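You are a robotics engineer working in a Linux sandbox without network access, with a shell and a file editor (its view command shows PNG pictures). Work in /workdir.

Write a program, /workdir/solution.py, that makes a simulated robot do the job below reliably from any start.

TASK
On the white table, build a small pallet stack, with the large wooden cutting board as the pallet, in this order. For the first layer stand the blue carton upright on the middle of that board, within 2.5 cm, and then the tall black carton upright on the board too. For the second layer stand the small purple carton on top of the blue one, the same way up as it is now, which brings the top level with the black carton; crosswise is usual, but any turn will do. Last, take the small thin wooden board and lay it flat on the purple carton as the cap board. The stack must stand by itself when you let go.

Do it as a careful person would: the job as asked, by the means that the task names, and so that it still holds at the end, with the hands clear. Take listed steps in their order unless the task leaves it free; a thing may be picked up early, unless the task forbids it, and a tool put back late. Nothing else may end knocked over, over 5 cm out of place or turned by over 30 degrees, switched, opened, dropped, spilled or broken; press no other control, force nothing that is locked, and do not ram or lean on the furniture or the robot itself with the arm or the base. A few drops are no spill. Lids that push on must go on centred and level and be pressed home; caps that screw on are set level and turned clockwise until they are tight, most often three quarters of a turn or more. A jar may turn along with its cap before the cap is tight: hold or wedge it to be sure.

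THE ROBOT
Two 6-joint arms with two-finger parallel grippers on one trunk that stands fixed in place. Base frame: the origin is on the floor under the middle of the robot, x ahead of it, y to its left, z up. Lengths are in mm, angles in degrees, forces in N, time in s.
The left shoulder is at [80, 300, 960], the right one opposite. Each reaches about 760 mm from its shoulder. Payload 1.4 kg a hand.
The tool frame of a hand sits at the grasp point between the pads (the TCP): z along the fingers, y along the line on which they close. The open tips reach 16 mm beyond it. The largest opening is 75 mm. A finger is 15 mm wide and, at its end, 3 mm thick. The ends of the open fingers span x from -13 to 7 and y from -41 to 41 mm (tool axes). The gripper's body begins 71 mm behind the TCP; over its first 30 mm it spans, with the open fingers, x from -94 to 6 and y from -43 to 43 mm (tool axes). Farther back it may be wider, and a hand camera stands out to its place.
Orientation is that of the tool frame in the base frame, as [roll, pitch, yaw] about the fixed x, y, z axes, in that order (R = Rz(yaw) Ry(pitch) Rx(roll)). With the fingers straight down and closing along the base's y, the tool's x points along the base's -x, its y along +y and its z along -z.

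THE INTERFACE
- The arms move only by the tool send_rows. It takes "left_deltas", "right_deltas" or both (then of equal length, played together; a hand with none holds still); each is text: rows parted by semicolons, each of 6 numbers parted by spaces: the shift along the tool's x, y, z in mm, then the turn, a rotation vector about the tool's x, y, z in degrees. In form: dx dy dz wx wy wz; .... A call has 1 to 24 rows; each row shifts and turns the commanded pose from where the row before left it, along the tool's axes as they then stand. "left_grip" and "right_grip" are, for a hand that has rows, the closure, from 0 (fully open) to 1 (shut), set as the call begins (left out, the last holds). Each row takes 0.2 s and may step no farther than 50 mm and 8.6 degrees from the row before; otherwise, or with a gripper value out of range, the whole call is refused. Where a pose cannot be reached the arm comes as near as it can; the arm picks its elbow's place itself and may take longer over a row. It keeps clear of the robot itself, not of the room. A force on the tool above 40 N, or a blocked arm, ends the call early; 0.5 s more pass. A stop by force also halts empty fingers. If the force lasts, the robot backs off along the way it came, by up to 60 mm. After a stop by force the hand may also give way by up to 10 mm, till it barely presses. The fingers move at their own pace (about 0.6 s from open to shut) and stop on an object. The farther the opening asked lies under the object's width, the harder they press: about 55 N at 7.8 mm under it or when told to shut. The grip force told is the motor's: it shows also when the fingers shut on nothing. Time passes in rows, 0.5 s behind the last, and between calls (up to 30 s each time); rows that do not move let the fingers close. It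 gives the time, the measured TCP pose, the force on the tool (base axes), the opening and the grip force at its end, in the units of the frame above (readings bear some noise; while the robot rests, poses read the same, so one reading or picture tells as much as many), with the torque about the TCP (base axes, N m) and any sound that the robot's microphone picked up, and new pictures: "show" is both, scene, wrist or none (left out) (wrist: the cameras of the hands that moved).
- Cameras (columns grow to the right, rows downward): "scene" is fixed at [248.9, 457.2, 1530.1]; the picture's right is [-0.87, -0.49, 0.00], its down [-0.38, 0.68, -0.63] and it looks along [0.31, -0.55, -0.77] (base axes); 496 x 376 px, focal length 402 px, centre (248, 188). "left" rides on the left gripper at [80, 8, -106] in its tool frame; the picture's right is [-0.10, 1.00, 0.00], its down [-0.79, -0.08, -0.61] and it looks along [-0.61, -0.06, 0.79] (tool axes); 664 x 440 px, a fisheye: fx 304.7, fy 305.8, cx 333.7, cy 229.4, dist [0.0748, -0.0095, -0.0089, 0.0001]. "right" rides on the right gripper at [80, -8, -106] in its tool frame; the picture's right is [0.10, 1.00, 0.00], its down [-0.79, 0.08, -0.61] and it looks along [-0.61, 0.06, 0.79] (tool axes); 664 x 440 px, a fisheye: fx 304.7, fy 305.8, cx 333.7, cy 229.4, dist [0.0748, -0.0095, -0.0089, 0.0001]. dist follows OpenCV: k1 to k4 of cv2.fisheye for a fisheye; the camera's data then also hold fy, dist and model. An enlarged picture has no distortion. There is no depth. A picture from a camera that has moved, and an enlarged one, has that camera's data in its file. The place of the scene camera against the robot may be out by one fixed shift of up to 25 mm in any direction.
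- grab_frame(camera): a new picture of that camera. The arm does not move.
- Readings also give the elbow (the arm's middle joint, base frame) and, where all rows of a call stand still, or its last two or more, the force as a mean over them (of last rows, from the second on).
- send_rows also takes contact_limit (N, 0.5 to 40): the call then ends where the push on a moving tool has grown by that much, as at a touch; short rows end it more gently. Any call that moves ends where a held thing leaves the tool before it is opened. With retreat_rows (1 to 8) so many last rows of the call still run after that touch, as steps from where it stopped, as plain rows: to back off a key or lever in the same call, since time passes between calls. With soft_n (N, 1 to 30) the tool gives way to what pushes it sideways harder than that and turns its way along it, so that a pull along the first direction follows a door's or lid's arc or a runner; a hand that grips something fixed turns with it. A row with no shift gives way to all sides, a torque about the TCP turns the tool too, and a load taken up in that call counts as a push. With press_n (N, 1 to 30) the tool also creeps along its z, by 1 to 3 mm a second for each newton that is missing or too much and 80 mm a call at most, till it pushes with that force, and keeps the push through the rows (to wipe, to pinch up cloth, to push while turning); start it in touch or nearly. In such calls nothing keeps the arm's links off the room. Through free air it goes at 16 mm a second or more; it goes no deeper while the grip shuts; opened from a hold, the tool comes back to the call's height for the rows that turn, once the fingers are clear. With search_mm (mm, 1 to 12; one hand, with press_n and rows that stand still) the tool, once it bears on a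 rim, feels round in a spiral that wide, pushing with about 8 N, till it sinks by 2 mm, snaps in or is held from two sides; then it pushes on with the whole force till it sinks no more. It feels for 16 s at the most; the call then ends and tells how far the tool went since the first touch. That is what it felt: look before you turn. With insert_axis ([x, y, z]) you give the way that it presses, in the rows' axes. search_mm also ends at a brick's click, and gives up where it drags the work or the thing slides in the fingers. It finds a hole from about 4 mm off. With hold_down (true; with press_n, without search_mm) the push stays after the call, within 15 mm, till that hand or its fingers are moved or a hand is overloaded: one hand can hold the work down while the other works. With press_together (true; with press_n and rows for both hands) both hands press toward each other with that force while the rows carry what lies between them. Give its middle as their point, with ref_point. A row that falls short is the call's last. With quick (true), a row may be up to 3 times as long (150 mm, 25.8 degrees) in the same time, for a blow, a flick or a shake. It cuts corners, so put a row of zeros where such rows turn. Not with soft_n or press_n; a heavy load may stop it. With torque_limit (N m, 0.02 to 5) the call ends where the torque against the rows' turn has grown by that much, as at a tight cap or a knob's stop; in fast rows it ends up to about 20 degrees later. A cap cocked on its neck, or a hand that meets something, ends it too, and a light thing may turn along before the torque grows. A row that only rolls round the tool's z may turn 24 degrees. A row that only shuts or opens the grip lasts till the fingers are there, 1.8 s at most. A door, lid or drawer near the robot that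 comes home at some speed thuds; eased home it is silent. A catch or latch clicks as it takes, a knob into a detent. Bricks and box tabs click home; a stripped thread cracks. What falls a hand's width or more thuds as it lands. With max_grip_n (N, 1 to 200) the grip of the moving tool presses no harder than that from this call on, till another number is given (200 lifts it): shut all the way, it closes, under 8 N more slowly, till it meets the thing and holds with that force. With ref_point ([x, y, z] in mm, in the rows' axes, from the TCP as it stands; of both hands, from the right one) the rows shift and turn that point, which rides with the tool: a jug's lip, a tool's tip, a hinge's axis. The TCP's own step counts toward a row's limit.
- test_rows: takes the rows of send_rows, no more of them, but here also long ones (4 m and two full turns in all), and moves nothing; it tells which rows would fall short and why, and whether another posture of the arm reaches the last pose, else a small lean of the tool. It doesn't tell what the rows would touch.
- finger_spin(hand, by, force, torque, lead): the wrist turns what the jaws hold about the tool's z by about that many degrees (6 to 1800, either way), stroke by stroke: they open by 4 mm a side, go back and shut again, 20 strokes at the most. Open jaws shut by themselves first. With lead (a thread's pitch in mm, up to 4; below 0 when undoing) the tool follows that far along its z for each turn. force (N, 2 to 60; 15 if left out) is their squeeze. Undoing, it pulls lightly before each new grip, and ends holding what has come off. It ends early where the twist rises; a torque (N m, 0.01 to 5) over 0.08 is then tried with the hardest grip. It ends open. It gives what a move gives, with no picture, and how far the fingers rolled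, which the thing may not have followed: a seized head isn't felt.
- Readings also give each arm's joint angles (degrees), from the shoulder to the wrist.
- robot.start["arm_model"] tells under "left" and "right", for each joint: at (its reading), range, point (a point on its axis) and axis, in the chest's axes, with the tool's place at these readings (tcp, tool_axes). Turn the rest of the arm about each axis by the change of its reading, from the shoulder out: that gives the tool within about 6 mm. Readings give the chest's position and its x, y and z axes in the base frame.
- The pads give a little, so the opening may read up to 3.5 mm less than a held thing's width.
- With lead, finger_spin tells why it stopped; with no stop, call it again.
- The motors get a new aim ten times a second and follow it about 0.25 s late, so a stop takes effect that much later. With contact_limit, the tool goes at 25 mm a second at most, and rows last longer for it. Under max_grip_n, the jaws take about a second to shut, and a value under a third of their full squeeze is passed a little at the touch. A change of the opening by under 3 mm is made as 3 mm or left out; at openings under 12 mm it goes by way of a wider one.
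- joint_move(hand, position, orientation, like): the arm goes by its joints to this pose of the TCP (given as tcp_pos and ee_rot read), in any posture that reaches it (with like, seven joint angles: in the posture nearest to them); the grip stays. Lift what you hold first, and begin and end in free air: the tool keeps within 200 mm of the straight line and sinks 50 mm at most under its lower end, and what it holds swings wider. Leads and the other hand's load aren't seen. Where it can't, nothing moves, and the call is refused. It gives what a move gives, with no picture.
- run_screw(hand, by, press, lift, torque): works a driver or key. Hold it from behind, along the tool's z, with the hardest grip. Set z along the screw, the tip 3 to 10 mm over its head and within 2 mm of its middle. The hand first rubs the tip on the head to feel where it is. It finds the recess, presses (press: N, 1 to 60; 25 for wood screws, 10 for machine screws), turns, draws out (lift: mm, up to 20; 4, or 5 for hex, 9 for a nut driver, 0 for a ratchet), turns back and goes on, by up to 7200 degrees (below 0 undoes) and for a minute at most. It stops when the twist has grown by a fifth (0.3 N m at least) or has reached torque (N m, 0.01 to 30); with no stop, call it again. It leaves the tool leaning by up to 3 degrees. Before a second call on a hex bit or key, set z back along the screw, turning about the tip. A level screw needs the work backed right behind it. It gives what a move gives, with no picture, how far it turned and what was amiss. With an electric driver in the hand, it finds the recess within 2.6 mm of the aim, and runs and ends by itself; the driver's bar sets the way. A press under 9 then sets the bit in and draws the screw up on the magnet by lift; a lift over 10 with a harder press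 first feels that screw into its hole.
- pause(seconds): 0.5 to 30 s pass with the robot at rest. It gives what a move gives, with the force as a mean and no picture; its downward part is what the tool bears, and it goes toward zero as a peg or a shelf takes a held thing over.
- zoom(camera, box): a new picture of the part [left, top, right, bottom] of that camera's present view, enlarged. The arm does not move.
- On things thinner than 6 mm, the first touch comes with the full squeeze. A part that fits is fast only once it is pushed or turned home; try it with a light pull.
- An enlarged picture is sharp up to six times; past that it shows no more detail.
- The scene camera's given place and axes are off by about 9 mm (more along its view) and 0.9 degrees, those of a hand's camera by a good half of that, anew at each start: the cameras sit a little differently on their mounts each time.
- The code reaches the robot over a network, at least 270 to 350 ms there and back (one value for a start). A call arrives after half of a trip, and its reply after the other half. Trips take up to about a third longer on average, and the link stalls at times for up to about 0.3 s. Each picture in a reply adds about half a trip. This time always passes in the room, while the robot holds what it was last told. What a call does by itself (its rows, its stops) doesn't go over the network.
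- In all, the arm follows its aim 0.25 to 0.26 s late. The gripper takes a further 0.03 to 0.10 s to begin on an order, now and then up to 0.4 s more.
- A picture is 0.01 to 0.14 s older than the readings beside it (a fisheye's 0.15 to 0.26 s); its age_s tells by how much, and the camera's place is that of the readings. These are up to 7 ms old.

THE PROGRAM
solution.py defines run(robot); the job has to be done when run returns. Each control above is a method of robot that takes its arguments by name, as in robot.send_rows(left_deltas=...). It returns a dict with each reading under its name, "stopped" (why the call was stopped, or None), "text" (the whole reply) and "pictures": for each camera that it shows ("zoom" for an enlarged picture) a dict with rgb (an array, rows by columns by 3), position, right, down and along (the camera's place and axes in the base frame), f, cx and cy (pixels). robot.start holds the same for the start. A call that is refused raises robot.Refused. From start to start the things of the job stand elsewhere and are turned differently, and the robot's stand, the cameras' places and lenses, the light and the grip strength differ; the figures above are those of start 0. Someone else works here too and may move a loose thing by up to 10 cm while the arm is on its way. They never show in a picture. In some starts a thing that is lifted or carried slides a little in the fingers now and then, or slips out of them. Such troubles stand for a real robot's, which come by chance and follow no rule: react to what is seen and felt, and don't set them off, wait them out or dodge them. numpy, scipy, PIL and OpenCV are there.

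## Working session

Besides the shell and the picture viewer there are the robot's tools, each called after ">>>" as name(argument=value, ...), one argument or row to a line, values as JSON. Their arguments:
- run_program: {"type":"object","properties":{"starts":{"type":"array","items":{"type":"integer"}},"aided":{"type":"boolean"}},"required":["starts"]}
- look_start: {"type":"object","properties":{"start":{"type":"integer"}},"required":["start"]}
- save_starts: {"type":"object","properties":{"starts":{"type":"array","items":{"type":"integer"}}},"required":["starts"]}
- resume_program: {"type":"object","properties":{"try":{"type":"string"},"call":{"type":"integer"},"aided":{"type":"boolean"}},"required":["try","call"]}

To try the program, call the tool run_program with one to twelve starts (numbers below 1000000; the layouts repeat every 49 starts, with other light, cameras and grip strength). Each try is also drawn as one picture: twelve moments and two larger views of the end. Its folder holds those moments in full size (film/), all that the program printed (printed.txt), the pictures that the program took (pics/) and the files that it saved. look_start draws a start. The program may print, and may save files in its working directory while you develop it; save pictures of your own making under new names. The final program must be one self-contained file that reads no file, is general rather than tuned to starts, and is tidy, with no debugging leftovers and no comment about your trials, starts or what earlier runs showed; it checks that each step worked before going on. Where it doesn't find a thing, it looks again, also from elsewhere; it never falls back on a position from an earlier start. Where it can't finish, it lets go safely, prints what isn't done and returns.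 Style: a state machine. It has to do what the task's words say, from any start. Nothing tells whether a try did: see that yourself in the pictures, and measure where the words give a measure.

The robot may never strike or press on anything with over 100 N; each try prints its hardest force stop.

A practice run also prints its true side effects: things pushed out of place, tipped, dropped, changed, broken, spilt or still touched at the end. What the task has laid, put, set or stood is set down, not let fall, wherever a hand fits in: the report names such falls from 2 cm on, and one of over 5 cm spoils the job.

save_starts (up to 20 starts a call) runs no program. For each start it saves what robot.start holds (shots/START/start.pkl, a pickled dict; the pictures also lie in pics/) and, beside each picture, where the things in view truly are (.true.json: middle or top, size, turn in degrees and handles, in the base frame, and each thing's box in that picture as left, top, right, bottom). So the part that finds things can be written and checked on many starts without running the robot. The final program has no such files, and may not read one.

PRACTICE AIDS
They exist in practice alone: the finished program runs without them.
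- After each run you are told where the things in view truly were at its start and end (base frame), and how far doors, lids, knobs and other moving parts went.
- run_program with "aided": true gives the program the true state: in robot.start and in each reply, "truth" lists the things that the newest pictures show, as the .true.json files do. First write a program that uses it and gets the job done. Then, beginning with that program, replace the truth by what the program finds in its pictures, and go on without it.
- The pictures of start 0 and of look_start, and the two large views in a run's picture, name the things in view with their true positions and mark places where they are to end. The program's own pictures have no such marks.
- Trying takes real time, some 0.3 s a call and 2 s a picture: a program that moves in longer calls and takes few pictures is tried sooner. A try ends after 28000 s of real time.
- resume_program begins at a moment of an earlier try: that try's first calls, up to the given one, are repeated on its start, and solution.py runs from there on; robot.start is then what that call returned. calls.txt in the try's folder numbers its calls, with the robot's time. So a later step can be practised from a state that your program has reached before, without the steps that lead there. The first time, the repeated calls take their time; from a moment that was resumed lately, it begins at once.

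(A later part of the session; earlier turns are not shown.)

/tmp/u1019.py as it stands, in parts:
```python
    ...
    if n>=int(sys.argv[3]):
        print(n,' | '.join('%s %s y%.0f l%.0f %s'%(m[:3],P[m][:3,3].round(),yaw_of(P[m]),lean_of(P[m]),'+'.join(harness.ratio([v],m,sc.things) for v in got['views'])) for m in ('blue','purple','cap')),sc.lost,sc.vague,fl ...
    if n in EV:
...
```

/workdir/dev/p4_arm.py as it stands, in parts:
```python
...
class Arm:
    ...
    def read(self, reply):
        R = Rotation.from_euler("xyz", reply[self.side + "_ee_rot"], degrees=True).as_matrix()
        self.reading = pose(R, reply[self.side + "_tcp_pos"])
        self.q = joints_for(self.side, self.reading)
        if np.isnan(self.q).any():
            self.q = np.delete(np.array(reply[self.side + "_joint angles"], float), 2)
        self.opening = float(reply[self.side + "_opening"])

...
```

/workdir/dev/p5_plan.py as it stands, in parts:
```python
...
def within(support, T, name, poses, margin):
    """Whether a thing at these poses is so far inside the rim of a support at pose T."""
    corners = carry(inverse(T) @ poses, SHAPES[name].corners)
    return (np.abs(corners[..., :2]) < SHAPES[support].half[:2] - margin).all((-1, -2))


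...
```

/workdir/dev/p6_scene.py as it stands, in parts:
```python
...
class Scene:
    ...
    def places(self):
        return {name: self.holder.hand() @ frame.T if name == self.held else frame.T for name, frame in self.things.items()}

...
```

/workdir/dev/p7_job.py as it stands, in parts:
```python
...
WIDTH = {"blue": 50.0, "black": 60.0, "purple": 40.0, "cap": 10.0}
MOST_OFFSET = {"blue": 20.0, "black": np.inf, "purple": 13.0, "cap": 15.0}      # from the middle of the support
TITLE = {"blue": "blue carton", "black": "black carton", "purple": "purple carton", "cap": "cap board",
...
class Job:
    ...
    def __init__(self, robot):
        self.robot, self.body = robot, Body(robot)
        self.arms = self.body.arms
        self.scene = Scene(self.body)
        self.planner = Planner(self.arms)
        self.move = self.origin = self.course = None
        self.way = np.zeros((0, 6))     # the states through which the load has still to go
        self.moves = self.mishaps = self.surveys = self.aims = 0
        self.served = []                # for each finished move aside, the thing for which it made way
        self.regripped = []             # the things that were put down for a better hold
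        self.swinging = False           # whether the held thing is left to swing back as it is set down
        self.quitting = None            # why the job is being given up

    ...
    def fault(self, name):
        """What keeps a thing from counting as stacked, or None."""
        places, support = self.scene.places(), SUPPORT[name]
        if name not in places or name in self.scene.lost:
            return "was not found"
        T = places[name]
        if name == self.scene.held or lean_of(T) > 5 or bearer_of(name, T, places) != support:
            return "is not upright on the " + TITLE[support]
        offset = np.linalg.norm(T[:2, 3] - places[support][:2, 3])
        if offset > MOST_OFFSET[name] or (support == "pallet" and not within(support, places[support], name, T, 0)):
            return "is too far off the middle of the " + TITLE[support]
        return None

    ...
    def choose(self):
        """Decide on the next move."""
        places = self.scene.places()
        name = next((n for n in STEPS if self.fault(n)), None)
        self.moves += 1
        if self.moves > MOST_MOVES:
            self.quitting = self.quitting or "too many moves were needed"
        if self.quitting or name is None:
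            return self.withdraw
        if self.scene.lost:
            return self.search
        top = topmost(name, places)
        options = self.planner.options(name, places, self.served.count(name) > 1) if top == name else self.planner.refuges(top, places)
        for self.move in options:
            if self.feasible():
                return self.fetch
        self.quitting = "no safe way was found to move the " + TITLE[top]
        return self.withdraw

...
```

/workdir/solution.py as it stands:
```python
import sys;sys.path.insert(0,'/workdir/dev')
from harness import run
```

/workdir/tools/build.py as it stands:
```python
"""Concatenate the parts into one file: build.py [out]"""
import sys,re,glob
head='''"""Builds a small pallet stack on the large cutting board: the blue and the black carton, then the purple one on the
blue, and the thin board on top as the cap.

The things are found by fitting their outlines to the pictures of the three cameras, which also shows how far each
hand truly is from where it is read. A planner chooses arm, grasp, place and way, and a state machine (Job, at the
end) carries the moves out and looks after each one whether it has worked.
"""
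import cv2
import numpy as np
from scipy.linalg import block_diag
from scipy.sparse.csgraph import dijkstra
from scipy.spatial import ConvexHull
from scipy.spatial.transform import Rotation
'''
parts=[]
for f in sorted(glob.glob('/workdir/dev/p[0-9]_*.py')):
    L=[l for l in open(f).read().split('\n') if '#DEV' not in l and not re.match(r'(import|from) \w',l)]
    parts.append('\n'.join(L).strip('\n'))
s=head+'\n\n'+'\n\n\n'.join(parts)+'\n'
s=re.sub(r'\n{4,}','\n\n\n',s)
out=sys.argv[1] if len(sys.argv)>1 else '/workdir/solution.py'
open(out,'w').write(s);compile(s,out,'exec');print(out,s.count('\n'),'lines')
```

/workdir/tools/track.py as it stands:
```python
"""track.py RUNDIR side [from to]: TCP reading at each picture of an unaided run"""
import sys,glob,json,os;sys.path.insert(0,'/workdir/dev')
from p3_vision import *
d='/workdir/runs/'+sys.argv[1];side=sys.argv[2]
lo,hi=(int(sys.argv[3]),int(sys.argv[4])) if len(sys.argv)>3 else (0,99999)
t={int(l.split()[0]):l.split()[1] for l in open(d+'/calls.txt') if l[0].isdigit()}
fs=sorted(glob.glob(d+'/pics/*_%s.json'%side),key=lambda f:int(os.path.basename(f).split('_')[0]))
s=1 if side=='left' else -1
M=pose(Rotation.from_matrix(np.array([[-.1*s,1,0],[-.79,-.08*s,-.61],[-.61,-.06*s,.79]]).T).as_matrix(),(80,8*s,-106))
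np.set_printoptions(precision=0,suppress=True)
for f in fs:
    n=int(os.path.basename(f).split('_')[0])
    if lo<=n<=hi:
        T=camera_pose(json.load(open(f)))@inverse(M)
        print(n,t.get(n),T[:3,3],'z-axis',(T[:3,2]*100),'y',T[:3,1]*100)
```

```bash
cd /workdir; sed -i "s/for m in ('blue','purple','cap'))/for m in ('pallet','black','cap'))/" /tmp/u1019.py; time python3 /tmp/u1019.py "{62:('blue','left'),105:('left',),161:('black','left'),193:('left',),238:('purple','right'),270:('right',),346:('cap','right'),382:('right',),402:('cap','right'),435:('right',),458:('cap','right'),493:('right',)}" 510 366 2>&1 | cut -c1-230;  python3 tools/track.py 021_start1019 right 520 1100 | cut -c1-70 | awk 'NR%2==0' | head -120
```

```text
True
366 pal [424. -41. 766.] y169 l0 41/46+32/41+17/20 | bla [332.  39. 877.] y83 l0 47/59+0/0+0/0 | cap [ 455. -126. 1037.] y17 l7 14/14+51/80+35/48 set() set()
369 pal [424. -40. 766.] y169 l0 37/45+34/38+18/21 | bla [332.  39. 877.] y83 l0 45/58+0/0+0/0 | cap [ 450.  -69. 1032.] y19 l7 15/15+55/79+40/49 set() set()
372 pal [424. -39. 766.] y169 l0 38/45+42/45+18/21 | bla [332.  40. 877.] y83 l0 45/59+0/4+0/0 | cap [ 427.  -46. 1014.] y27 l6 21/23+40/80+34/52 set() set()
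376 pal [423. -39. 766.] y169 l0 38/45+42/47+18/21 | bla [331.  42. 877.] y82 l0 44/58+17/20+0/0 | cap [ 420.  -46. 1004.] y33 l4 25/27+48/79+25/50 set() set()
379 pal [423. -39. 766.] y169 l0 38/45+42/49+17/20 | bla [331.  43. 877.] y83 l0 44/57+15/18+0/0 | cap [421. -41. 992.] y29 l6 25/29+38/79+27/34 set() set()
382 pal [423. -39. 766.] y169 l0 38/45+43/50+17/20 | bla [331.  43. 877.] y83 l0 42/53+34/42+0/0 | cap [418. -41. 986.] y28 l6 29/30+41/74+21/32 set() set()
388 pal [423. -41. 766.] y169 l0 40/46+45/61+17/20 | bla [331.  43. 877.] y83 l0 41/54+33/41+0/0 | cap [418. -41. 980.] y30 l0 29/32+47/76+26/36 set() set()
393 pal [422. -40. 766.] y169 l0 42/46+49/68+17/20 | bla [332.  42. 877.] y80 l0 44/56+62/92+0/0 | cap [418. -42. 980.] y30 l0 28/31+80/86+28/37 set() set()
397 pal [422. -40. 766.] y169 l0 41/46+45/65+16/19 | bla [331.  42. 877.] y81 l0 44/54+43/66+0/0 | cap [418. -42. 980.] y31 l0 26/31+61/99+27/36 set() set()
402 pal [423. -40. 766.] y169 l0 39/45+40/55+17/20 | bla [331.  42. 877.] y81 l0 41/50+36/54+0/0 | cap [418. -43. 980.] y31 l0 30/32+85/113+23/32 set() set()
408 pal [423. -39. 766.] y169 l0 38/45+42/46+17/20 | bla [331.  43. 877.] y82 l0 47/60+32/47+0/0 | cap [ 419.  -42. 1006.] y29 l5 24/25+54/82+29/50 set() set()
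412 pal [423. -39. 766.] y169 l0 36/45+41/45+18/21 | bla [331.  42. 877.] y82 l0 47/59+2/4+0/0 | cap [ 428.  -84. 1031.] y19 l5 20/20+60/81+39/50 set() set()
415 pal [423. -39. 767.] y169 l0 36/45+34/39+18/21 | bla [331.  42. 877.] y83 l0 48/59+0/0+0/0 | cap [ 438. -134. 1055.] y5 l5 13/14+55/84+32/48 set() set()
418 pal [423. -41. 766.] y169 l0 40/45+34/46+17/20 | bla [332.  41. 877.] y83 l0 47/59+0/0+0/0 | cap [ 469. -168. 1015.] y4 l6 15/16+59/82+30/45 set() set()
421 pal [424. -42. 766.] y168 l0 38/46+39/46+16/19 | bla [332.  41. 877.] y83 l0 45/56+0/0+0/0 | cap [ 494. -191.  979.] y6 l5 10/12+62/82+28/44 set() set()
424 pal [424. -42. 766.] y168 l0 40/46+30/39+16/19 | bla [332.  41. 877.] y83 l0 44/51+0/0+0/0 | cap [ 521. -224.  942.] y3 l6 2/6+66/81+31/42 set() set()
428 pal [424. -41. 766.] y168 l0 37/45+11/13+17/20 | bla [332.  40. 877.] y83 l0 41/47+0/0+0/0 | cap [ 550. -255.  909.] y-3 l5 6/10+70/81+33/41 set() set()
432 pal [424. -41. 766.] y169 l0 39/45+8/13+17/20 | bla [332.  40. 877.] y83 l0 40/45+0/0+0/0 | cap [ 547. -258.  898.] y-1 l5 7/11+73/81+30/41 set() set()
435 pal [424. -41. 766.] y169 l0 39/45+8/13+17/20 | bla [332.  40. 877.] y83 l0 39/44+0/0+0/0 | cap [ 547. -259.  890.] y-0 l5 7/12+62/70+30/41 set() set()
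441 pal [424. -41. 766.] y169 l0 41/46+24/29+17/20 | bla [332.  41. 877.] y83 l0 42/47+0/0+0/0 | cap [ 545. -258.  886.] y0 l0 8/13+82/97+33/43 set() set()
444 pal [423. -41. 766.] y169 l0 40/46+42/56+17/20 | bla [332.  41. 877.] y83 l0 43/48+0/0+0/0 | cap [ 545. -258.  886.] y0 l0 7/12+83/92+27/41 set() set()
448 pal [423. -41. 766.] y169 l0 42/46+20/29+17/20 | bla [332.  41. 877.] y83 l0 43/48+0/0+0/0 | cap [ 544. -258.  886.] y0 l0 8/12+97/102+26/41 set() set()
453 pal [423. -41. 766.] y169 l0 39/46+15/20+17/20 | bla [332.  41. 877.] y83 l0 42/47+0/0+0/0 | cap [ 544. -258.  886.] y0 l0 8/12+78/104+26/41 set() set()
458 pal [423. -40. 766.] y169 l0 38/46+0/0+16/19 | bla [332.  41. 877.] y83 l0 38/42+0/0+0/0 | cap [ 544. -258.  886.] y0 l0 8/13+109/114+27/41 set() set()
465 pal [424. -41. 766.] y169 l0 42/46+3/4+17/20 | bla [332.  41. 877.] y83 l0 42/49+0/0+0/0 | cap [ 546. -253.  917.] y-4 l10 7/10+66/80+37/41 set() set()
468 pal [424. -42. 766.] y168 l0 38/46+21/27+16/19 | bla [332.  41. 877.] y83 l0 45/52+0/0+0/0 | cap [ 528. -223.  948.] y1 l8 6/10+65/79+37/42 set() set()
471 pal [424. -42. 766.] y168 l0 36/45+32/41+16/19 | bla [332.  40. 877.] y83 l0 44/56+0/0+0/0 | cap [ 500. -187.  975.] y6 l7 11/12+58/80+40/44 set() set()
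474 pal [424. -41. 766.] y169 l0 39/45+36/46+17/20 | bla [332.  40. 877.] y83 l0 46/59+0/0+0/0 | cap [ 479. -156. 1001.] y10 l6 15/16+58/80+38/46 set() set()
478 pal [424. -41. 766.] y169 l0 38/45+34/42+17/20 | bla [332.  40. 877.] y83 l0 47/59+0/0+0/0 | cap [ 455. -123. 1029.] y15 l4 17/17+48/80+38/48 set() set()
481 pal [424. -40. 766.] y169 l0 37/45+34/37+17/20 | bla [332.  40. 877.] y83 l0 48/59+0/0+0/0 | cap [ 447.  -75. 1030.] y17 l4 14/15+35/82+37/50 set() set()
484 pal [423. -39. 766.] y169 l0 38/45+40/43+18/21 | bla [332.  41. 877.] y83 l0 46/59+0/1+0/0 | cap [ 432.  -45. 1015.] y26 l2 21/21+37/82+34/49 set() set()
487 pal [423. -39. 766.] y169 l0 38/45+40/47+18/21 | bla [331.  42. 877.] y83 l0 44/52+20/22+0/0 | cap [423. -45. 999.] y33 l0 24/27+49/79+28/50 set() set()
490 pal [423. -39. 766.] y169 l0 39/45+42/49+17/20 | bla [331.  43. 877.] y83 l0 43/52+35/42+0/0 | cap [420. -41. 989.] y29 l1 29/31+41/82+23/35 set() set()
493 pal [423. -39. 766.] y169 l0 38/45+40/49+17/20 | bla [331.  43. 877.] y83 l0 41/51+39/45+0/0 | cap [420. -40. 981.] y30 l0 25/27+44/57+21/29 set() set()
498 pal [423. -41. 766.] y169 l0 39/46+38/50+16/19 | bla [331.  42. 877.] y83 l0 40/50+0/0+0/0 | cap [420. -41. 980.] y31 l0 30/32+45/46+27/36 set() set()
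504 pal [423. -41. 766.] y169 l0 38/46+42/52+16/19 | bla [332.  42. 877.] y83 l0 42/50+0/0+0/0 | cap [420. -40. 980.] y31 l0 29/32+41/45+27/36 set() set()
509 pal [423. -39. 766.] y169 l0 39/45+42/50+17/20 | bla [331.  43. 877.] y83 l0 40/48+24/26+0/0 | cap [419. -41. 980.] y30 l0 30/32+42/93+22/31 set() set()
524 1063.7 [ 386. -202. 1048.] z-axis [77. 64. -6.] y [  3.   5. 100.]
531 1080.5 [ 436. -256.  988.] z-axis [ 81.  58. -11.] y [ 7.  9. 99.]
537 1091.8 [ 482. -305.  934.] z-axis [ 83.  53. -15.] y [10. 13. 99.]
545 1106.5 [ 482. -305.  912.] z-axis [ 83.  53. -16.] y [10. 13. 99.]
557 1137.1 [ 428. -287.  892.] z-axis [ 86.  48. -15.] y [11. 11. 99.]
569 1155.7 [ 477. -299.  934.] z-axis [ 84.  51. -17.] y [13. 11. 99.]
575 1170.2 [ 441. -248.  984.] z-axis [ 77.  63. -11.] y [ 6. 10. 99.]
581 1181.7 [ 397. -206. 1045.] z-axis [62. 78. -8.] y [  0.  10. 100.]
588 1198.2 [ 392. -143. 1028.] z-axis [38. 92. -8.] y [  0.   9. 100.]
594 1212.6 [ 394. -116. 1003.] z-axis [33. 94. -8.] y [ -1.   8. 100.]
603 1230.3 [ 340. -139.  983.] z-axis [35. 93. -9.] y [ -0.   9. 100.]
610 1248.6 [ 368. -177.  983.] z-axis [49. 87. -8.] y [  2.   8. 100.]
626 1274.4 [ 399. -118. 1018.] z-axis [50. 86. -7.] y [  1.   8. 100.]
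632 1284.8 [ 432. -190. 1041.] z-axis [ 61.  79. -11.] y [ 5. 11. 99.]
638 1297.2 [ 465. -248.  991.] z-axis [ 78.  60. -14.] y [10. 10. 99.]
645 1313.1 [ 469. -313.  945.] z-axis [ 91.  38. -18.] y [16.  8. 98.]
651 1324.0 [ 482. -309.  935.] z-axis [ 91.  39. -16.] y [13. 10. 99.]
657 1336.2 [ 481. -308.  915.] z-axis [ 90.  40. -15.] y [12. 10. 99.]
667 1362.7 [ 427. -331.  890.] z-axis [ 86.  49. -17.] y [12. 13. 98.]
684 1389.4 [ 479. -298.  939.] z-axis [ 85.  51. -16.] y [12. 11. 99.]
690 1406.1 [ 447. -249.  984.] z-axis [ 73.  68. -11.] y [ 4. 11. 99.]
696 1417.8 [ 413. -186. 1030.] z-axis [60. 80. -6.] y [ -1.   9. 100.]
702 1437.6 [ 386. -120. 1035.] z-axis [45. 89. -6.] y [ -2.   8. 100.]
708 1448.9 [ 390. -114. 1016.] z-axis [37. 93. -8.] y [  0.   9. 100.]
715 1465.3 [ 388. -112.  996.] z-axis [36. 93. -8.] y [ -1.   9. 100.]
724 1482.8 [ 327. -159.  992.] z-axis [34. 94. -6.] y [  4.   5. 100.]
733 1495.7 [ 398. -120.  982.] z-axis [49. 87. -7.] y [  1.   8. 100.]
743 1512.5 [ 401. -147. 1041.] z-axis [55. 83. -9.] y [ 1. 10. 99.]
750 1526.2 [ 450. -220. 1021.] z-axis [ 66.  74. -13.] y [ 5. 13. 99.]
756 1538.6 [ 472. -285.  970.] z-axis [ 82.  56. -16.] y [10. 13. 99.]
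762 1550.7 [ 499. -302.  931.] z-axis [ 90.  40. -15.] y [12. 10. 99.]
768 1562.9 [ 497. -300.  911.] z-axis [ 90.  41. -15.] y [12. 10. 99.]
777 1579.0 [ 423. -309.  926.] z-axis [84. 54. -6.] y [  6.   1. 100.]
785 1606.9 [ 491. -352.  990.] z-axis [93. 35.  9.] y [-15.  14.  98.]
792 1616.8 [ 481. -348.  888.] z-axis [ 93.  33. -16.] y [14.  8. 99.]
807 1638.6 [ 494. -301.  934.] z-axis [ 90.  40. -16.] y [13. 10. 99.]
813 1648.6 [ 454. -249.  984.] z-axis [ 83.  55. -11.] y [ 7. 10. 99.]
819 1663.1 [ 416. -195. 1035.] z-axis [73. 69. -5.] y [  1.   7. 100.]
825 1674.5 [ 406. -123. 1029.] z-axis [60. 80. -1.] y [ -2.   3. 100.]
832 1692.3 [ 399. -125.  992.] z-axis [48. 88.  1.] y [ -2.  -1. 100.]
841 1709.6 [ 420. -169.  981.] z-axis [49. 87.  1.] y [ -2.   0. 100.]
847 1720.3 [ 430. -238.  985.] z-axis [63. 78. -4.] y [ 27. -17.  95.]
854 1743.8 [ 373. -175.  978.] z-axis [36. 93.  0.] y [  0.  -0. 100.]
869 1763.9 [ 386. -106.  981.] z-axis [33. 94.  1.] y [ -4.  -0. 100.]
879 1777.3 [ 386. -129. 1025.] z-axis [36. 93. -2.] y [ -3.   3. 100.]
885 1785.1 [ 437. -198. 1014.] z-axis [51. 86. -5.] y [ -2.   7. 100.]
891 1792.4 [ 463. -256.  967.] z-axis [ 67.  73. -10.] y [ 4. 10. 99.]
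897 1800.3 [ 479. -310.  936.] z-axis [ 81.  56. -16.] y [12. 11. 99.]
903 1808.1 [ 481. -310.  924.] z-axis [ 84.  52. -16.] y [12. 12. 99.]
912 1820.5 [ 418. -292.  891.] z-axis [ 84.  51. -16.] y [12. 12. 99.]
919 1830.4 [ 370. -224.  927.] z-axis [61. 79. -6.] y [-15.  19.  97.]
925 1841.8 [ 379. -198.  951.] z-axis [50. 86. -3.] y [-28.  20.  94.]
931 1851.1 [ 437. -178.  989.] z-axis [54. 84. -2.] y [-36.  25.  90.]
939 1866.8 [ 510. -125. 1052.] z-axis [59. 81. -5.] y [-46.  38.  80.]
945 1876.7 [ 532.  -96. 1048.] z-axis [ 60.  78. -17.] y [-50.  53.  6
952 1896.8 [ 531.  -53. 1043.] z-axis [ 54.  77. -33.] y [-56.  62.  5
958 1905.4 [ 501.  -17. 1053.] z-axis [ 46.  77. -45.] y [-64.  63.  4
964 1914.2 [ 466.   10. 1059.] z-axis [ 37.  74. -57.] y [-71.  61.  3
970 1922.4 [ 414.   30. 1056.] z-axis [ 24.  67. -70.] y [-86.  49.  1
976 1932.0 [ 364.   38. 1062.] z-axis [ 15.  57. -81.] y [-96.  28.   
983 1942.8 [ 336.   15. 1026.] z-axis [  5.  38. -93.] y [-100.    9. 
997 1962.6 [337.  49. 952.] z-axis [  7.  38. -92.] y [-98.  18.  -0.]
1003 1971.0 [344.  38. 936.] z-axis [  8.  36. -93.] y [-98.  18.  -1.
1011 1983.3 [ 337.    5. 1020.] z-axis [  8.  36. -93.] y [-98.  18.  
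1017 1995.9 [ 381.   27. 1055.] z-axis [ 18.  63. -76.] y [-88.  45.  
1024 2010.3 [ 471.    2. 1101.] z-axis [ 42.  78. -47.] y [-70.  60.  
1030 2023.0 [ 530.  -45. 1088.] z-axis [ 58.  73. -35.] y [-57.  68.  
1038 2039.9 [ 532. -250. 1049.] z-axis [74. 67.  4.] y [-39.  38.  84.
1045 2053.5 [ 485. -275. 1004.] z-axis [74. 67.  2.] y [-31.  31.  90.
1051 2065.6 [ 429. -287.  967.] z-axis [74. 67.  0.] y [-22.  23.  95.
1058 2076.5 [ 409. -318.  921.] z-axis [86. 51. -7.] y [-0. 14. 99.]
1071 None [ 476. -330.  888.] z-axis [ 92.  34. -17.] y [15.  8. 99.]
1082 None [ 461. -303.  962.] z-axis [ 88.  45. -14.] y [11.  9. 99.]
1088 None [ 438. -251. 1008.] z-axis [ 75.  66. -10.] y [ 5.  9. 99.]
1094 None [ 405. -186. 1063.] z-axis [58. 81. -8.] y [  1.   9. 100.]
1100 None [ 403. -131. 1021.] z-axis [44. 90. -8.] y [  1.   8. 100.]
real	2m15.246s
user	3m58.647s
sys	0m0.471s
```

```bash
cd /workdir; sed -i "s/for m in ('pallet','black','cap'))/for m in ('pallet','black'))/" /tmp/u1019.py; time python3 /tmp/u1019.py "{62:('blue','left'),105:('left',),161:('black','left'),193:('left',),238:('purple','right'),270:('right',)}" 260 149 2>&1 | cut -c1-230; python3 - <<'E'
import cv2,numpy as np
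d='runs/021_start1019/pics/'
fs=['193_left','193_right','201_left','204_right','218_right','393_right']
ims=[]
for f in fs:
    im=cv2.imread(d+f+'.png')
    im=cv2.resize(im,(664,440));cv2.putText(im,f,(5,20),0,0.7,(0,255,0),2);ims.append(im)
cv2.imwrite('view/a.png',np.vstack([np.hstack(ims[i:i+2]) for i in (0,2,4)]))
E
```

```text
True
149 pal [423. -39. 767.] y169 l0 44/45+38/44+17/23 | bla [405. 141. 863.] y78 l0 95/104+22/28+21/23 set() set()
154 pal [423. -40. 767.] y169 l0 51/51+38/44+19/24 | bla [405. 140. 863.] y79 l0 98/116+19/25+18/18 set() set()
161 pal [423. -39. 767.] y169 l0 47/50+38/44+15/20 | bla [406. 140. 863.] y79 l0 70/97+10/13+31/32 set() set()
170 pal [423. -39. 767.] y169 l0 50/54+39/44+16/20 | bla [405. 138. 872.] y79 l0 104/121+11/21+26/34 set() set()
173 pal [423. -39. 767.] y169 l0 46/59+42/44+16/21 | bla [356. 123. 891.] y72 l1 95/120+12/33+16/26 set() set()
176 pal [423. -39. 767.] y169 l0 35/63+42/44+27/30 | bla [331.  92. 901.] y71 l2 86/119+9/33+14/20 set() set()
180 pal [423. -39. 767.] y169 l0 27/29+36/38+34/38 | bla [335.  42. 886.] y77 l2 93/124+23/38+10/16 set() set()
183 pal [423. -40. 767.] y169 l0 30/31+36/38+32/34 | bla [336.  32. 883.] y78 l2 92/124+23/39+8/10 set() set()
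187 pal [423. -40. 767.] y169 l0 29/31+36/38+37/39 | bla [337.  34. 908.] y78 l1 77/111+28/32+15/17 set() set()
190 pal [423. -40. 767.] y169 l0 31/31+36/38+35/37 | bla [338.  33. 897.] y78 l1 76/112+29/33+15/16 set() set()
193 pal [423. -39. 767.] y169 l0 33/33+36/38+32/33 | bla [336.  30. 874.] y79 l0 82/120+24/33+13/15 set() set()
201 pal [423. -39. 767.] y169 l0 26/27+35/37+35/38 | bla [332.  36. 877.] y79 l0 80/98+33/44+10/11 set() set()
204 pal [423. -40. 767.] y169 l0 43/72+35/37+37/40 | bla [332.  37. 877.] y79 l0 86/101+34/44+0/0 set() set()
208 pal [423. -39. 767.] y169 l0 50/72+35/37+37/40 | bla [332.  38. 877.] y79 l0 77/86+33/44+0/0 set() set()
211 pal [423. -39. 767.] y169 l0 58/65+35/37+29/37 | bla [332.  38. 877.] y79 l0 68/76+33/44+0/0 set() set()
218 pal [423. -41. 767.] y169 l0 37/45+60/61+17/20 | bla [333.  38. 877.] y80 l0 42/53+0/0+0/0 set() set()
222 pal [423. -41. 767.] y169 l0 37/45+59/61+17/20 | bla [333.  37. 877.] y81 l0 41/51+0/0+0/0 set() set()
225 pal [423. -41. 766.] y169 l0 37/45+57/62+17/20 | bla [333.  37. 877.] y81 l0 41/48+0/0+0/0 set() set()
228 pal [423. -41. 766.] y169 l0 38/46+53/60+17/20 | bla [333.  37. 877.] y81 l0 39/45+0/0+0/0 set() set()
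232 pal [423. -41. 766.] y169 l0 38/46+50/59+17/20 | bla [333.  37. 877.] y81 l0 38/45+0/0+0/0 set() set()
238 pal [423. -40. 766.] y169 l0 39/46+38/63+18/21 | bla [333.  37. 877.] y81 l0 27/32+0/0+0/0 set() set()
244 pal [423. -40. 766.] y168 l0 39/46+48/72+18/21 | bla [333.  37. 877.] y82 l0 30/35+0/0+0/0 set() set()
248 pal [423. -41. 766.] y169 l0 38/46+28/42+17/20 | bla [333.  37. 877.] y82 l0 37/42+0/0+0/0 set() set()
251 pal [423. -40. 766.] y169 l0 39/45+22/23+18/21 | bla [332.  39. 876.] y81 l0 41/48+19/26+0/0 set() {'tin'}
254 pal [423. -40. 766.] y169 l0 36/45+15/17+18/21 | bla [332.  40. 877.] y81 l0 40/53+34/44+0/0 set() set()
257 pal [423. -41. 766.] y169 l0 37/45+32/37+18/21 | bla [331.  41. 877.] y80 l0 40/55+36/55+0/0 set() set()
260 pal [424. -41. 767.] y169 l0 36/45+42/44+18/21 | bla [331.  41. 877.] y80 l0 42/56+39/59+0/0 set() set()
real	1m11.403s
user	1m56.352s
sys	0m0.364s
```

View /workdir/view/a.png

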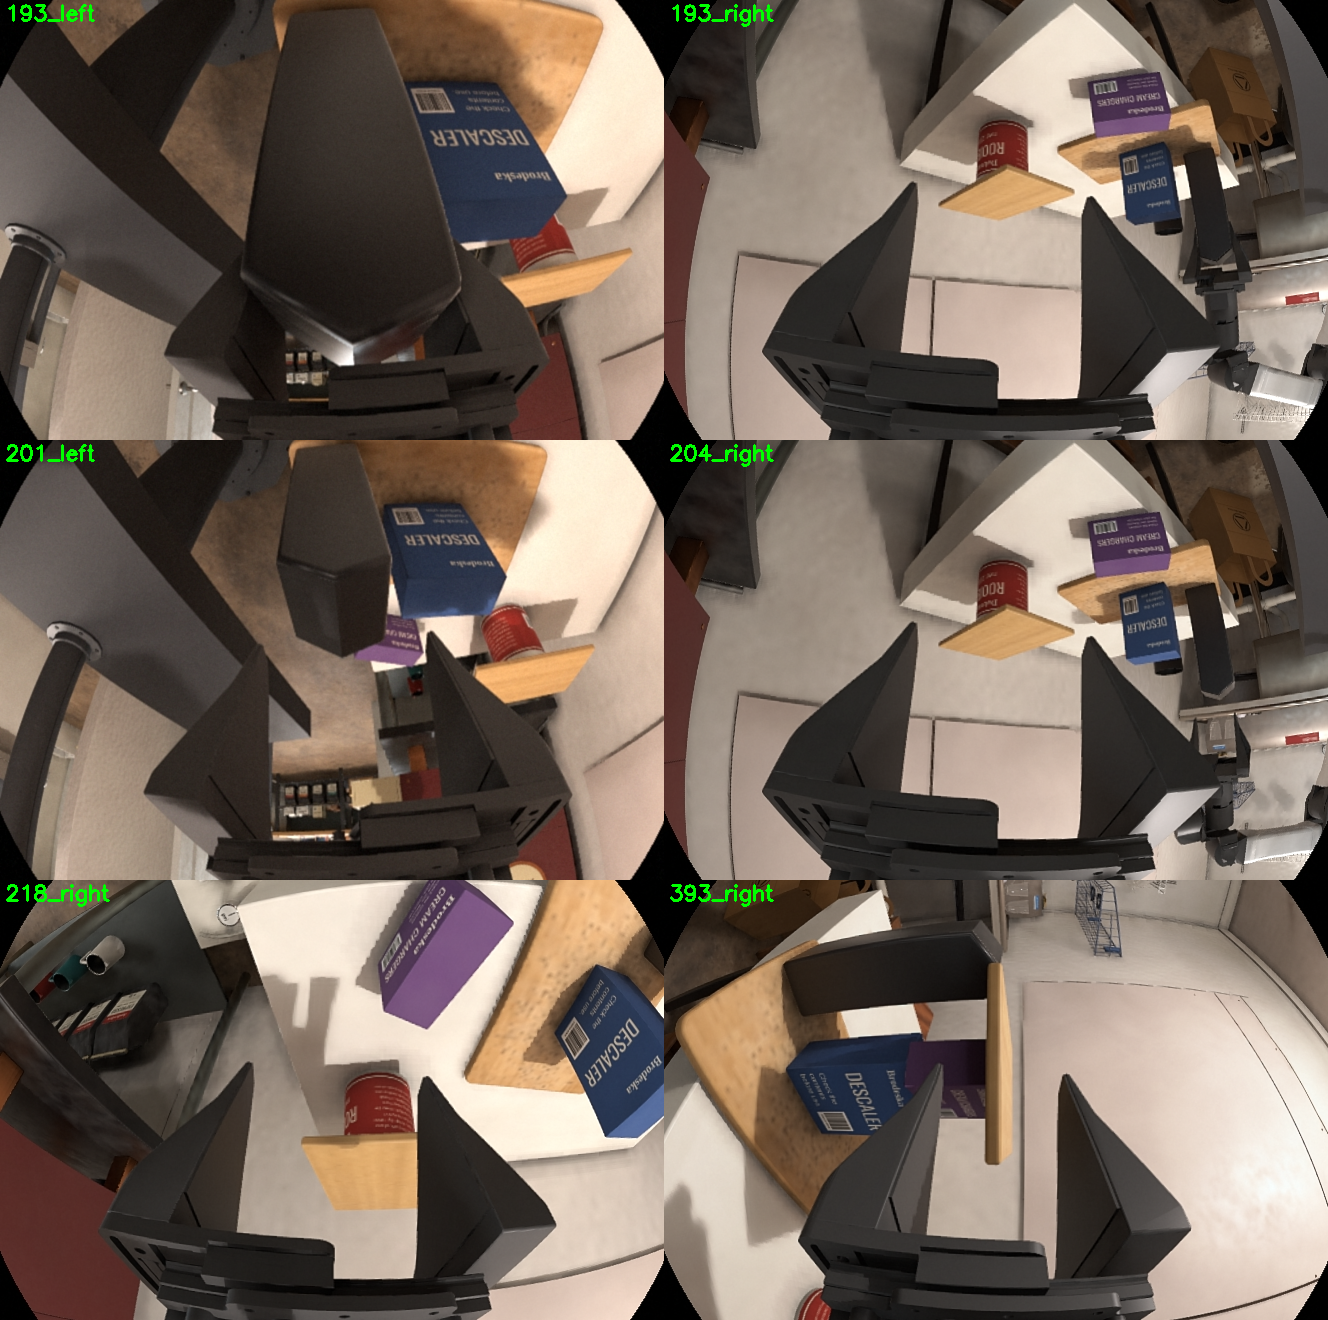

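```bash
cd /workdir; python3 - <<'E'
def rep(f,a,b):
    s=open(f).read();assert s.count(a)==1,(f,a,s.count(a));open(f,'w').write(s.replace(a,b))
p7='dev/p7_job.py'
rep(p7,'''        self.served = []                #''','''        self.passed = ()                # the steps that have been checked and found good
        self.served = []                #''')
rep(p7,'''        """What keeps a thing from counting as stacked, or None."""''','''        """What keeps a thing from counting as stacked, or None. One that has passed gets slack for errors of sight."""''')
rep(p7,'''        offset = np.linalg.norm(T[:2, 3] - places[support][:2, 3])
        if offset > MOST_OFFSET[name] or (support == "pallet" and not within(support, places[support], name, T, 0)):''',
'''        offset, slack = np.linalg.norm(T[:2, 3] - places[support][:2, 3]), 4 * (name in self.passed)
        if offset > MOST_OFFSET[name] + slack or (support == "pallet" and not within(support, places[support], name, T, -3 * slack)):''')
rep(p7,'''        self.moves += 1
''','''        self.passed = STEPS[:STEPS.index(name)] if name else STEPS
        self.moves += 1
''')
rep(p7,'"cap": 15.0}      # from','"cap": 17.0}      # from')
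E
python3 tools/build.py; awk 'length>135' solution.py | wc -l;  awk '{ if (length>m) m=length } END {print m}' solution.py
```

```text
/workdir/solution.py 2060 lines
4
140
```

>>> run_program(
  starts=[980,981,982,983,985,987,989,991,993,996,999,1068],
)

```text
start 980: the program ran to its end; ended at 819 s after 425 calls; force stops 0; side effects: none; picture: runs/023_start980/film.png
truly, at the start (base frame, mm): descaler box middle [691.0, 152.0, 825.0], turned 0.0 degrees; fruit board top [617.0, -111.0, 774.0], turned -15.0 degrees; clip box middle [566.0, 94.0, 862.0], turned 142.0 degrees; cream charger box middle [525.0, -297.0, 795.0], turned -170.0 degrees; sandwich board middle [670.0, -320.0, 885.0], turned 0.0 degrees; caddy tin middle [670.0, -320.0, 820.0], turned 0.0 degrees; wooden board middle [617.0, -111.0, 767.0], turned -15.0 degrees
truly, at the end (base frame, mm): descaler box middle [618.0, -112.0, 839.0], turned -15.0 degrees; fruit board top [617.0, -111.0, 774.0], turned -15.0 degrees; clip box middle [537.0, -35.0, 876.0], turned -105.0 degrees; cream charger box middle [618.0, -110.0, 938.0], turned -120.0 degrees; sandwich board middle [619.0, -116.0, 978.0], turned 49.0 degrees; bean-to-cup steam wand middle [358.0, -840.0, 1106.0], turned to -0.0 degrees (shut 0.0, open 50.0); caddy tin middle [670.0, -320.0, 820.0], turned 0.0 degrees
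truly, parts that move: bean-to-cup steam wand turns from 0 (shut) to 50 (open) degrees: -0 at the start, -0 to -0 on the way, -0 at the end
The stack is built.

start 981: the program ran to its end; ended at 820 s after 418 calls; force stops 0; side effects: none; picture: runs/023_start981/film.png
truly, at the start (base frame, mm): descaler box middle [608.0, 164.0, 825.0], turned 0.0 degrees; fruit board top [518.0, -50.0, 774.0], turned 151.0 degrees; clip box middle [433.0, 235.0, 862.0], turned 108.0 degrees; cream charger box middle [423.0, -334.0, 795.0], turned 119.0 degrees; sandwich board middle [620.0, -320.0, 885.0], turned 0.0 degrees; caddy tin middle [620.0, -320.0, 820.0], turned 0.0 degrees; wooden board middle [518.0, -50.0, 767.0], turned 151.0 degrees; menu wedge middle [700.0, 460.0, 665.0], turned -90.0 degrees; spare hopper middle [730.0, 620.0, 690.0], turned 0.0 degrees
truly, at the end (base frame, mm): descaler box middle [515.0, -50.0, 839.0], turned -30.0 degrees; fruit board top [518.0, -50.0, 774.0], turned 151.0 degrees; clip box middle [458.0, 47.0, 876.0], turned 62.0 degrees; cream charger box middle [513.0, -51.0, 938.0], turned -119.0 degrees; sandwich board middle [515.0, -48.0, 978.0], turned 40.0 degrees; caddy tin middle [620.0, -320.0, 820.0], turned 0.0 degrees
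truly, parts that move: bean-to-cup steam wand turns from 0 (shut) to 50 (open) degrees: -0 at the start, -0 to -0 on the way, -0 at the end
The stack is built.

start 982: the program ran to its end; ended at 631 s after 344 calls; force stops 0; side effects: none; picture: runs/023_start982/film.png
truly, at the start (base frame, mm): descaler box middle [694.0, 198.0, 825.0], turned 0.0 degrees; fruit board top [639.0, -38.0, 774.0], turned 96.0 degrees; clip box middle [452.0, 248.0, 862.0], turned -16.0 degrees; cream charger box middle [462.0, -302.0, 795.0], turned 8.0 degrees; sandwich board middle [620.0, -320.0, 885.0], turned 0.0 degrees; caddy tin middle [620.0, -320.0, 820.0], turned 0.0 degrees; wooden board middle [639.0, -38.0, 767.0], turned 96.0 degrees
truly, at the end (base frame, mm): descaler box middle [638.0, -38.0, 839.0], turned -25.0 degrees; fruit board top [639.0, -38.0, 774.0], turned 95.0 degrees; clip box middle [685.0, 62.0, 876.0], turned 5.0 degrees; cream charger box middle [637.0, -37.0, 938.0], turned 4.0 degrees; sandwich board middle [636.0, -41.0, 978.0], turned -17.0 degrees; caddy tin middle [620.0, -320.0, 820.0], turned 0.0 degrees
truly, parts that move: bean-to-cup steam wand turns from 0 (shut) to 50 (open) degrees: -0 at the start, -0 to -0 on the way, -0 at the end
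The stack is built.

start 983: the program ran to its end; ended at 872 s after 456 calls; force stops 0; side effects: none; picture: runs/023_start983/film.png
truly, at the start (base frame, mm): descaler box middle [619.0, 290.0, 825.0], turned 0.0 degrees; fruit board top [625.0, 19.0, 774.0], turned 50.0 degrees; clip box middle [499.0, 290.0, 862.0], turned 29.0 degrees; cream charger box middle [572.0, -293.0, 795.0], turned -114.0 degrees; sandwich board middle [670.0, -270.0, 885.0], turned 0.0 degrees; caddy tin middle [670.0, -270.0, 820.0], turned 0.0 degrees; wooden board middle [625.0, 19.0, 767.0], turned 50.0 degrees
truly, at the end (base frame, mm): descaler box middle [626.0, 19.0, 839.0], turned 5.0 degrees; fruit board top [625.0, 19.0, 774.0], turned 49.0 degrees; clip box middle [649.0, 130.0, 876.0], turned -40.0 degrees; cream charger box middle [624.0, 19.0, 938.0], turned -176.0 degrees; sandwich board middle [626.0, 17.0, 978.0], turned -16.0 degrees; bean-to-cup steam wand middle [358.0, -790.0, 1106.0], turned to -0.0 degrees (shut 0.0, open 50.0)
truly, parts that move: bean-to-cup steam wand turns from 0 (shut) to 50 (open) degrees: -0 at the start, -0 to -0 on the way, -0 at the end
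The stack is built.

start 985: the program ran to its end; ended at 894 s after 510 calls; force stops 0; side effects: none; picture: runs/023_start985/film.png
truly, at the start (base frame, mm): descaler box middle [768.0, 166.0, 825.0], turned 0.0 degrees; fruit board top [725.0, -140.0, 774.0], turned 107.0 degrees; clip box middle [498.0, 104.0, 862.0], turned 7.0 degrees; cream charger box middle [463.0, -409.0, 795.0], turned -64.0 degrees; sandwich board middle [670.0, -370.0, 885.0], turned 0.0 degrees; caddy tin middle [670.0, -370.0, 820.0], turned 0.0 degrees; wooden board middle [725.0, -140.0, 767.0], turned 107.0 degrees
truly, at the end (base frame, mm): descaler box middle [724.0, -142.0, 839.0], turned 17.0 degrees; clip box middle [643.0, -62.0, 876.0], turned 17.0 degrees; cream charger box middle [720.0, -143.0, 938.0], turned 15.0 degrees; sandwich board middle [724.0, -142.0, 978.0], turned 26.0 degrees; bean-to-cup steam wand middle [358.0, -890.0, 1106.0], turned to -0.0 degrees (shut 0.0, open 50.0); caddy tin middle [670.0, -370.0, 820.0], turned 0.0 degrees
truly, parts that move: bean-to-cup steam wand turns from 0 (shut) to 50 (open) degrees: -0 at the start, -0 to -0 on the way, -0 at the end
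The stack is built.

start 987: the program ran to its end; ended at 785 s after 421 calls; force stops 0; side effects: none; picture: runs/023_start987/film.png
truly, at the start (base frame, mm): descaler box middle [484.0, 129.0, 825.0], turned 0.0 degrees; fruit board top [571.0, -44.0, 774.0], turned -4.0 degrees; clip box middle [512.0, 237.0, 862.0], turned 99.0 degrees; cream charger box middle [493.0, -327.0, 795.0], turned 52.0 degrees; sandwich board middle [620.0, -320.0, 885.0], turned 0.0 degrees; caddy tin middle [620.0, -320.0, 820.0], turned 0.0 degrees; wooden board middle [571.0, -44.0, 767.0], turned -4.0 degrees
truly, at the end (base frame, mm): descaler box middle [571.0, -44.0, 839.0], turned -4.0 degrees; fruit board top [571.0, -44.0, 774.0], turned -4.0 degrees; clip box middle [477.0, 16.0, 876.0], turned 84.0 degrees; cream charger box middle [568.0, -48.0, 938.0], turned 26.0 degrees; sandwich board middle [567.0, -48.0, 978.0], turned 56.0 degrees; caddy tin middle [620.0, -320.0, 820.0], turned 0.0 degrees
truly, parts that move: bean-to-cup steam wand turns from 0 (shut) to 50 (open) degrees: -0 at the start, -0 to -0 on the way, -0 at the end
The stack is built.

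start 989: the program ran to its end; ended at 668 s after 356 calls; force stops 0; side effects: none; picture: runs/023_start989/film.png
truly, at the start (base frame, mm): descaler box middle [684.0, 248.0, 825.0], turned 0.0 degrees; fruit board top [621.0, -76.0, 774.0], turned 0.0 degrees; clip box middle [484.0, 147.0, 862.0], turned 168.0 degrees; cream charger box middle [503.0, -266.0, 795.0], turned -149.0 degrees; sandwich board middle [620.0, -320.0, 885.0], turned 0.0 degrees; caddy tin middle [620.0, -320.0, 820.0], turned 0.0 degrees; wooden board middle [621.0, -76.0, 767.0], turned 0.0 degrees; menu wedge middle [700.0, 460.0, 665.0], turned -90.0 degrees
truly, at the end (base frame, mm): descaler box middle [621.0, -77.0, 839.0], turned 0.0 degrees; fruit board top [621.0, -76.0, 774.0], turned 0.0 degrees; clip box middle [520.0, -22.0, 876.0], turned 92.0 degrees; cream charger box middle [621.0, -75.0, 938.0], turned -119.0 degrees; sandwich board middle [622.0, -76.0, 978.0], turned 90.0 degrees; caddy tin middle [620.0, -320.0, 820.0], turned 0.0 degrees
truly, parts that move: bean-to-cup steam wand turns from 0 (shut) to 50 (open) degrees: -0 at the start, -0 to -0 on the way, -0 at the end
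The stack is built.

start 991: the program ran to its end; ended at 767 s after 401 calls; force stops 0; side effects: none; picture: runs/023_start991/film.png
truly, at the start (base frame, mm): descaler box middle [609.0, 284.0, 825.0], turned 0.0 degrees; fruit board top [581.0, 28.0, 774.0], turned 160.0 degrees; clip box middle [425.0, 236.0, 862.0], turned 60.0 degrees; cream charger box middle [419.0, -236.0, 795.0], turned -85.0 degrees; sandwich board middle [620.0, -270.0, 885.0], turned 0.0 degrees; caddy tin middle [620.0, -270.0, 820.0], turned 0.0 degrees; wooden board middle [581.0, 28.0, 767.0], turned 160.0 degrees
truly, at the end (base frame, mm): descaler box middle [577.0, 29.0, 839.0], turned -20.0 degrees; fruit board top [581.0, 28.0, 774.0], turned 160.0 degrees; clip box middle [508.0, 114.0, 876.0], turned 71.0 degrees; cream charger box middle [578.0, 30.0, 938.0], turned 25.0 degrees; sandwich board middle [582.0, 30.0, 978.0], turned 54.0 degrees; caddy tin middle [620.0, -270.0, 820.0], turned 0.0 degrees
truly, parts that move: bean-to-cup steam wand turns from 0 (shut) to 50 (open) degrees: -0 at the start, -0 to -0 on the way, -0 at the end
The stack is built.

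start 993: the program ran to its end; ended at 876 s after 464 calls; force stops 0; side effects: none; picture: runs/023_start993/film.png
truly, at the start (base frame, mm): descaler box middle [578.0, 154.0, 825.0], turned 0.0 degrees; fruit board top [596.0, -45.0, 774.0], turned -173.0 degrees; clip box middle [434.0, 193.0, 862.0], turned 50.0 degrees; cream charger box middle [417.0, -248.0, 795.0], turned 114.0 degrees; sandwich board middle [620.0, -370.0, 885.0], turned 0.0 degrees; caddy tin middle [620.0, -370.0, 820.0], turned 0.0 degrees; wooden board middle [596.0, -45.0, 767.0], turned -173.0 degrees
truly, at the end (base frame, mm): descaler box middle [593.0, -48.0, 839.0], turned 7.0 degrees; fruit board top [596.0, -45.0, 774.0], turned -173.0 degrees; clip box middle [493.0, -6.0, 876.0], turned 97.0 degrees; cream charger box middle [593.0, -48.0, 938.0], turned -112.0 degrees; sandwich board middle [593.0, -46.0, 978.0], turned 87.0 degrees; caddy tin middle [620.0, -370.0, 820.0], turned 0.0 degrees
truly, parts that move: bean-to-cup steam wand turns from 0 (shut) to 50 (open) degrees: -0 at the start, -0 to -0 on the way, -0 at the end
The stack is built.

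start 996: the program ran to its end; ended at 777 s after 414 calls; force stops 0; side effects: none; picture: runs/023_start996/film.png
truly, at the start (base frame, mm): descaler box middle [696.0, 193.0, 825.0], turned 0.0 degrees; fruit board top [595.0, -59.0, 774.0], turned 86.0 degrees; clip box middle [451.0, 157.0, 862.0], turned -162.0 degrees; cream charger box middle [434.0, -274.0, 795.0], turned 159.0 degrees; sandwich board middle [570.0, -320.0, 885.0], turned 0.0 degrees; caddy tin middle [570.0, -320.0, 820.0], turned 0.0 degrees; wooden board middle [595.0, -59.0, 767.0], turned 86.0 degrees; menu wedge middle [650.0, 460.0, 665.0], turned -90.0 degrees
truly, at the end (base frame, mm): descaler box middle [594.0, -62.0, 839.0], turned -4.0 degrees; fruit board top [595.0, -59.0, 774.0], turned 86.0 degrees; clip box middle [550.0, 42.0, 876.0], turned 177.0 degrees; cream charger box middle [593.0, -57.0, 938.0], turned 178.0 degrees; sandwich board middle [594.0, -58.0, 978.0], turned 18.0 degrees; caddy tin middle [570.0, -320.0, 820.0], turned 0.0 degrees; bean-to-cup steam wand middle [258.0, -840.0, 1106.0], turned to -0.0 degrees (shut 0.0, open 50.0)
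truly, parts that move: bean-to-cup steam wand turns from 0 (shut) to 50 (open) degrees: -0 at the start, -0 to -0 on the way, -0 at the end
The stack is built.

start 999: the program ran to its end; ended at 724 s after 381 calls; force stops 0; side effects: none; picture: runs/023_start999/film.png
truly, at the start (base frame, mm): descaler box middle [484.0, 172.0, 825.0], turned 0.0 degrees; fruit board top [596.0, 9.0, 774.0], turned 3.0 degrees; clip box middle [508.0, 288.0, 862.0], turned -69.0 degrees; cream charger box middle [445.0, -257.0, 795.0], turned -39.0 degrees; sandwich board middle [620.0, -270.0, 885.0], turned 0.0 degrees; caddy tin middle [620.0, -270.0, 820.0], turned 0.0 degrees; wooden board middle [596.0, 9.0, 767.0], turned 3.0 degrees
truly, at the end (base frame, mm): descaler box middle [594.0, 5.0, 839.0], turned 3.0 degrees; fruit board top [596.0, 9.0, 774.0], turned 3.0 degrees; clip box middle [495.0, 58.0, 876.0], turned -87.0 degrees; cream charger box middle [591.0, 7.0, 939.0], turned 64.0 degrees; sandwich board middle [591.0, 6.0, 979.0], turned 93.0 degrees; caddy tin middle [620.0, -270.0, 820.0], turned 0.0 degrees
truly, parts that move: bean-to-cup steam wand turns from 0 (shut) to 50 (open) degrees: -0 at the start, -0 to -0 on the way, -0 at the end
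The stack is built.

start 1068: the program ran to its end; ended at 650 s after 337 calls; force stops 0; side effects: none; picture: runs/023_start1068/film.png
truly, at the start (base frame, mm): descaler box middle [674.0, 247.0, 825.0], turned 0.0 degrees; fruit board top [430.0, -39.0, 774.0], turned -11.0 degrees; clip box middle [411.0, 142.0, 862.0], turned 78.0 degrees; cream charger box middle [360.0, -219.0, 795.0], turned 149.0 degrees; sandwich board middle [570.0, -270.0, 885.0], turned 0.0 degrees; caddy tin middle [570.0, -270.0, 820.0], turned 0.0 degrees; wooden board middle [430.0, -39.0, 767.0], turned -11.0 degrees; menu wedge middle [650.0, 510.0, 665.0], turned -90.0 degrees
truly, at the end (base frame, mm): descaler box middle [430.0, -40.0, 839.0], turned -11.0 degrees; fruit board top [430.0, -39.0, 774.0], turned -11.0 degrees; clip box middle [344.0, 32.0, 876.0], turned 81.0 degrees; cream charger box middle [427.0, -40.0, 938.0], turned -145.0 degrees; sandwich board middle [426.0, -41.0, 978.0], turned 55.0 degrees; bean-to-cup steam wand middle [258.0, -790.0, 1106.0], turned to -0.0 degrees (shut 0.0, open 50.0); caddy tin middle [570.0, -270.0, 820.0], turned 0.0 degrees
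truly, parts that move: bean-to-cup steam wand turns from 0 (shut) to 50 (open) degrees: -0 at the start, -0 to -0 on the way, -0 at the end
The stack is built.
```

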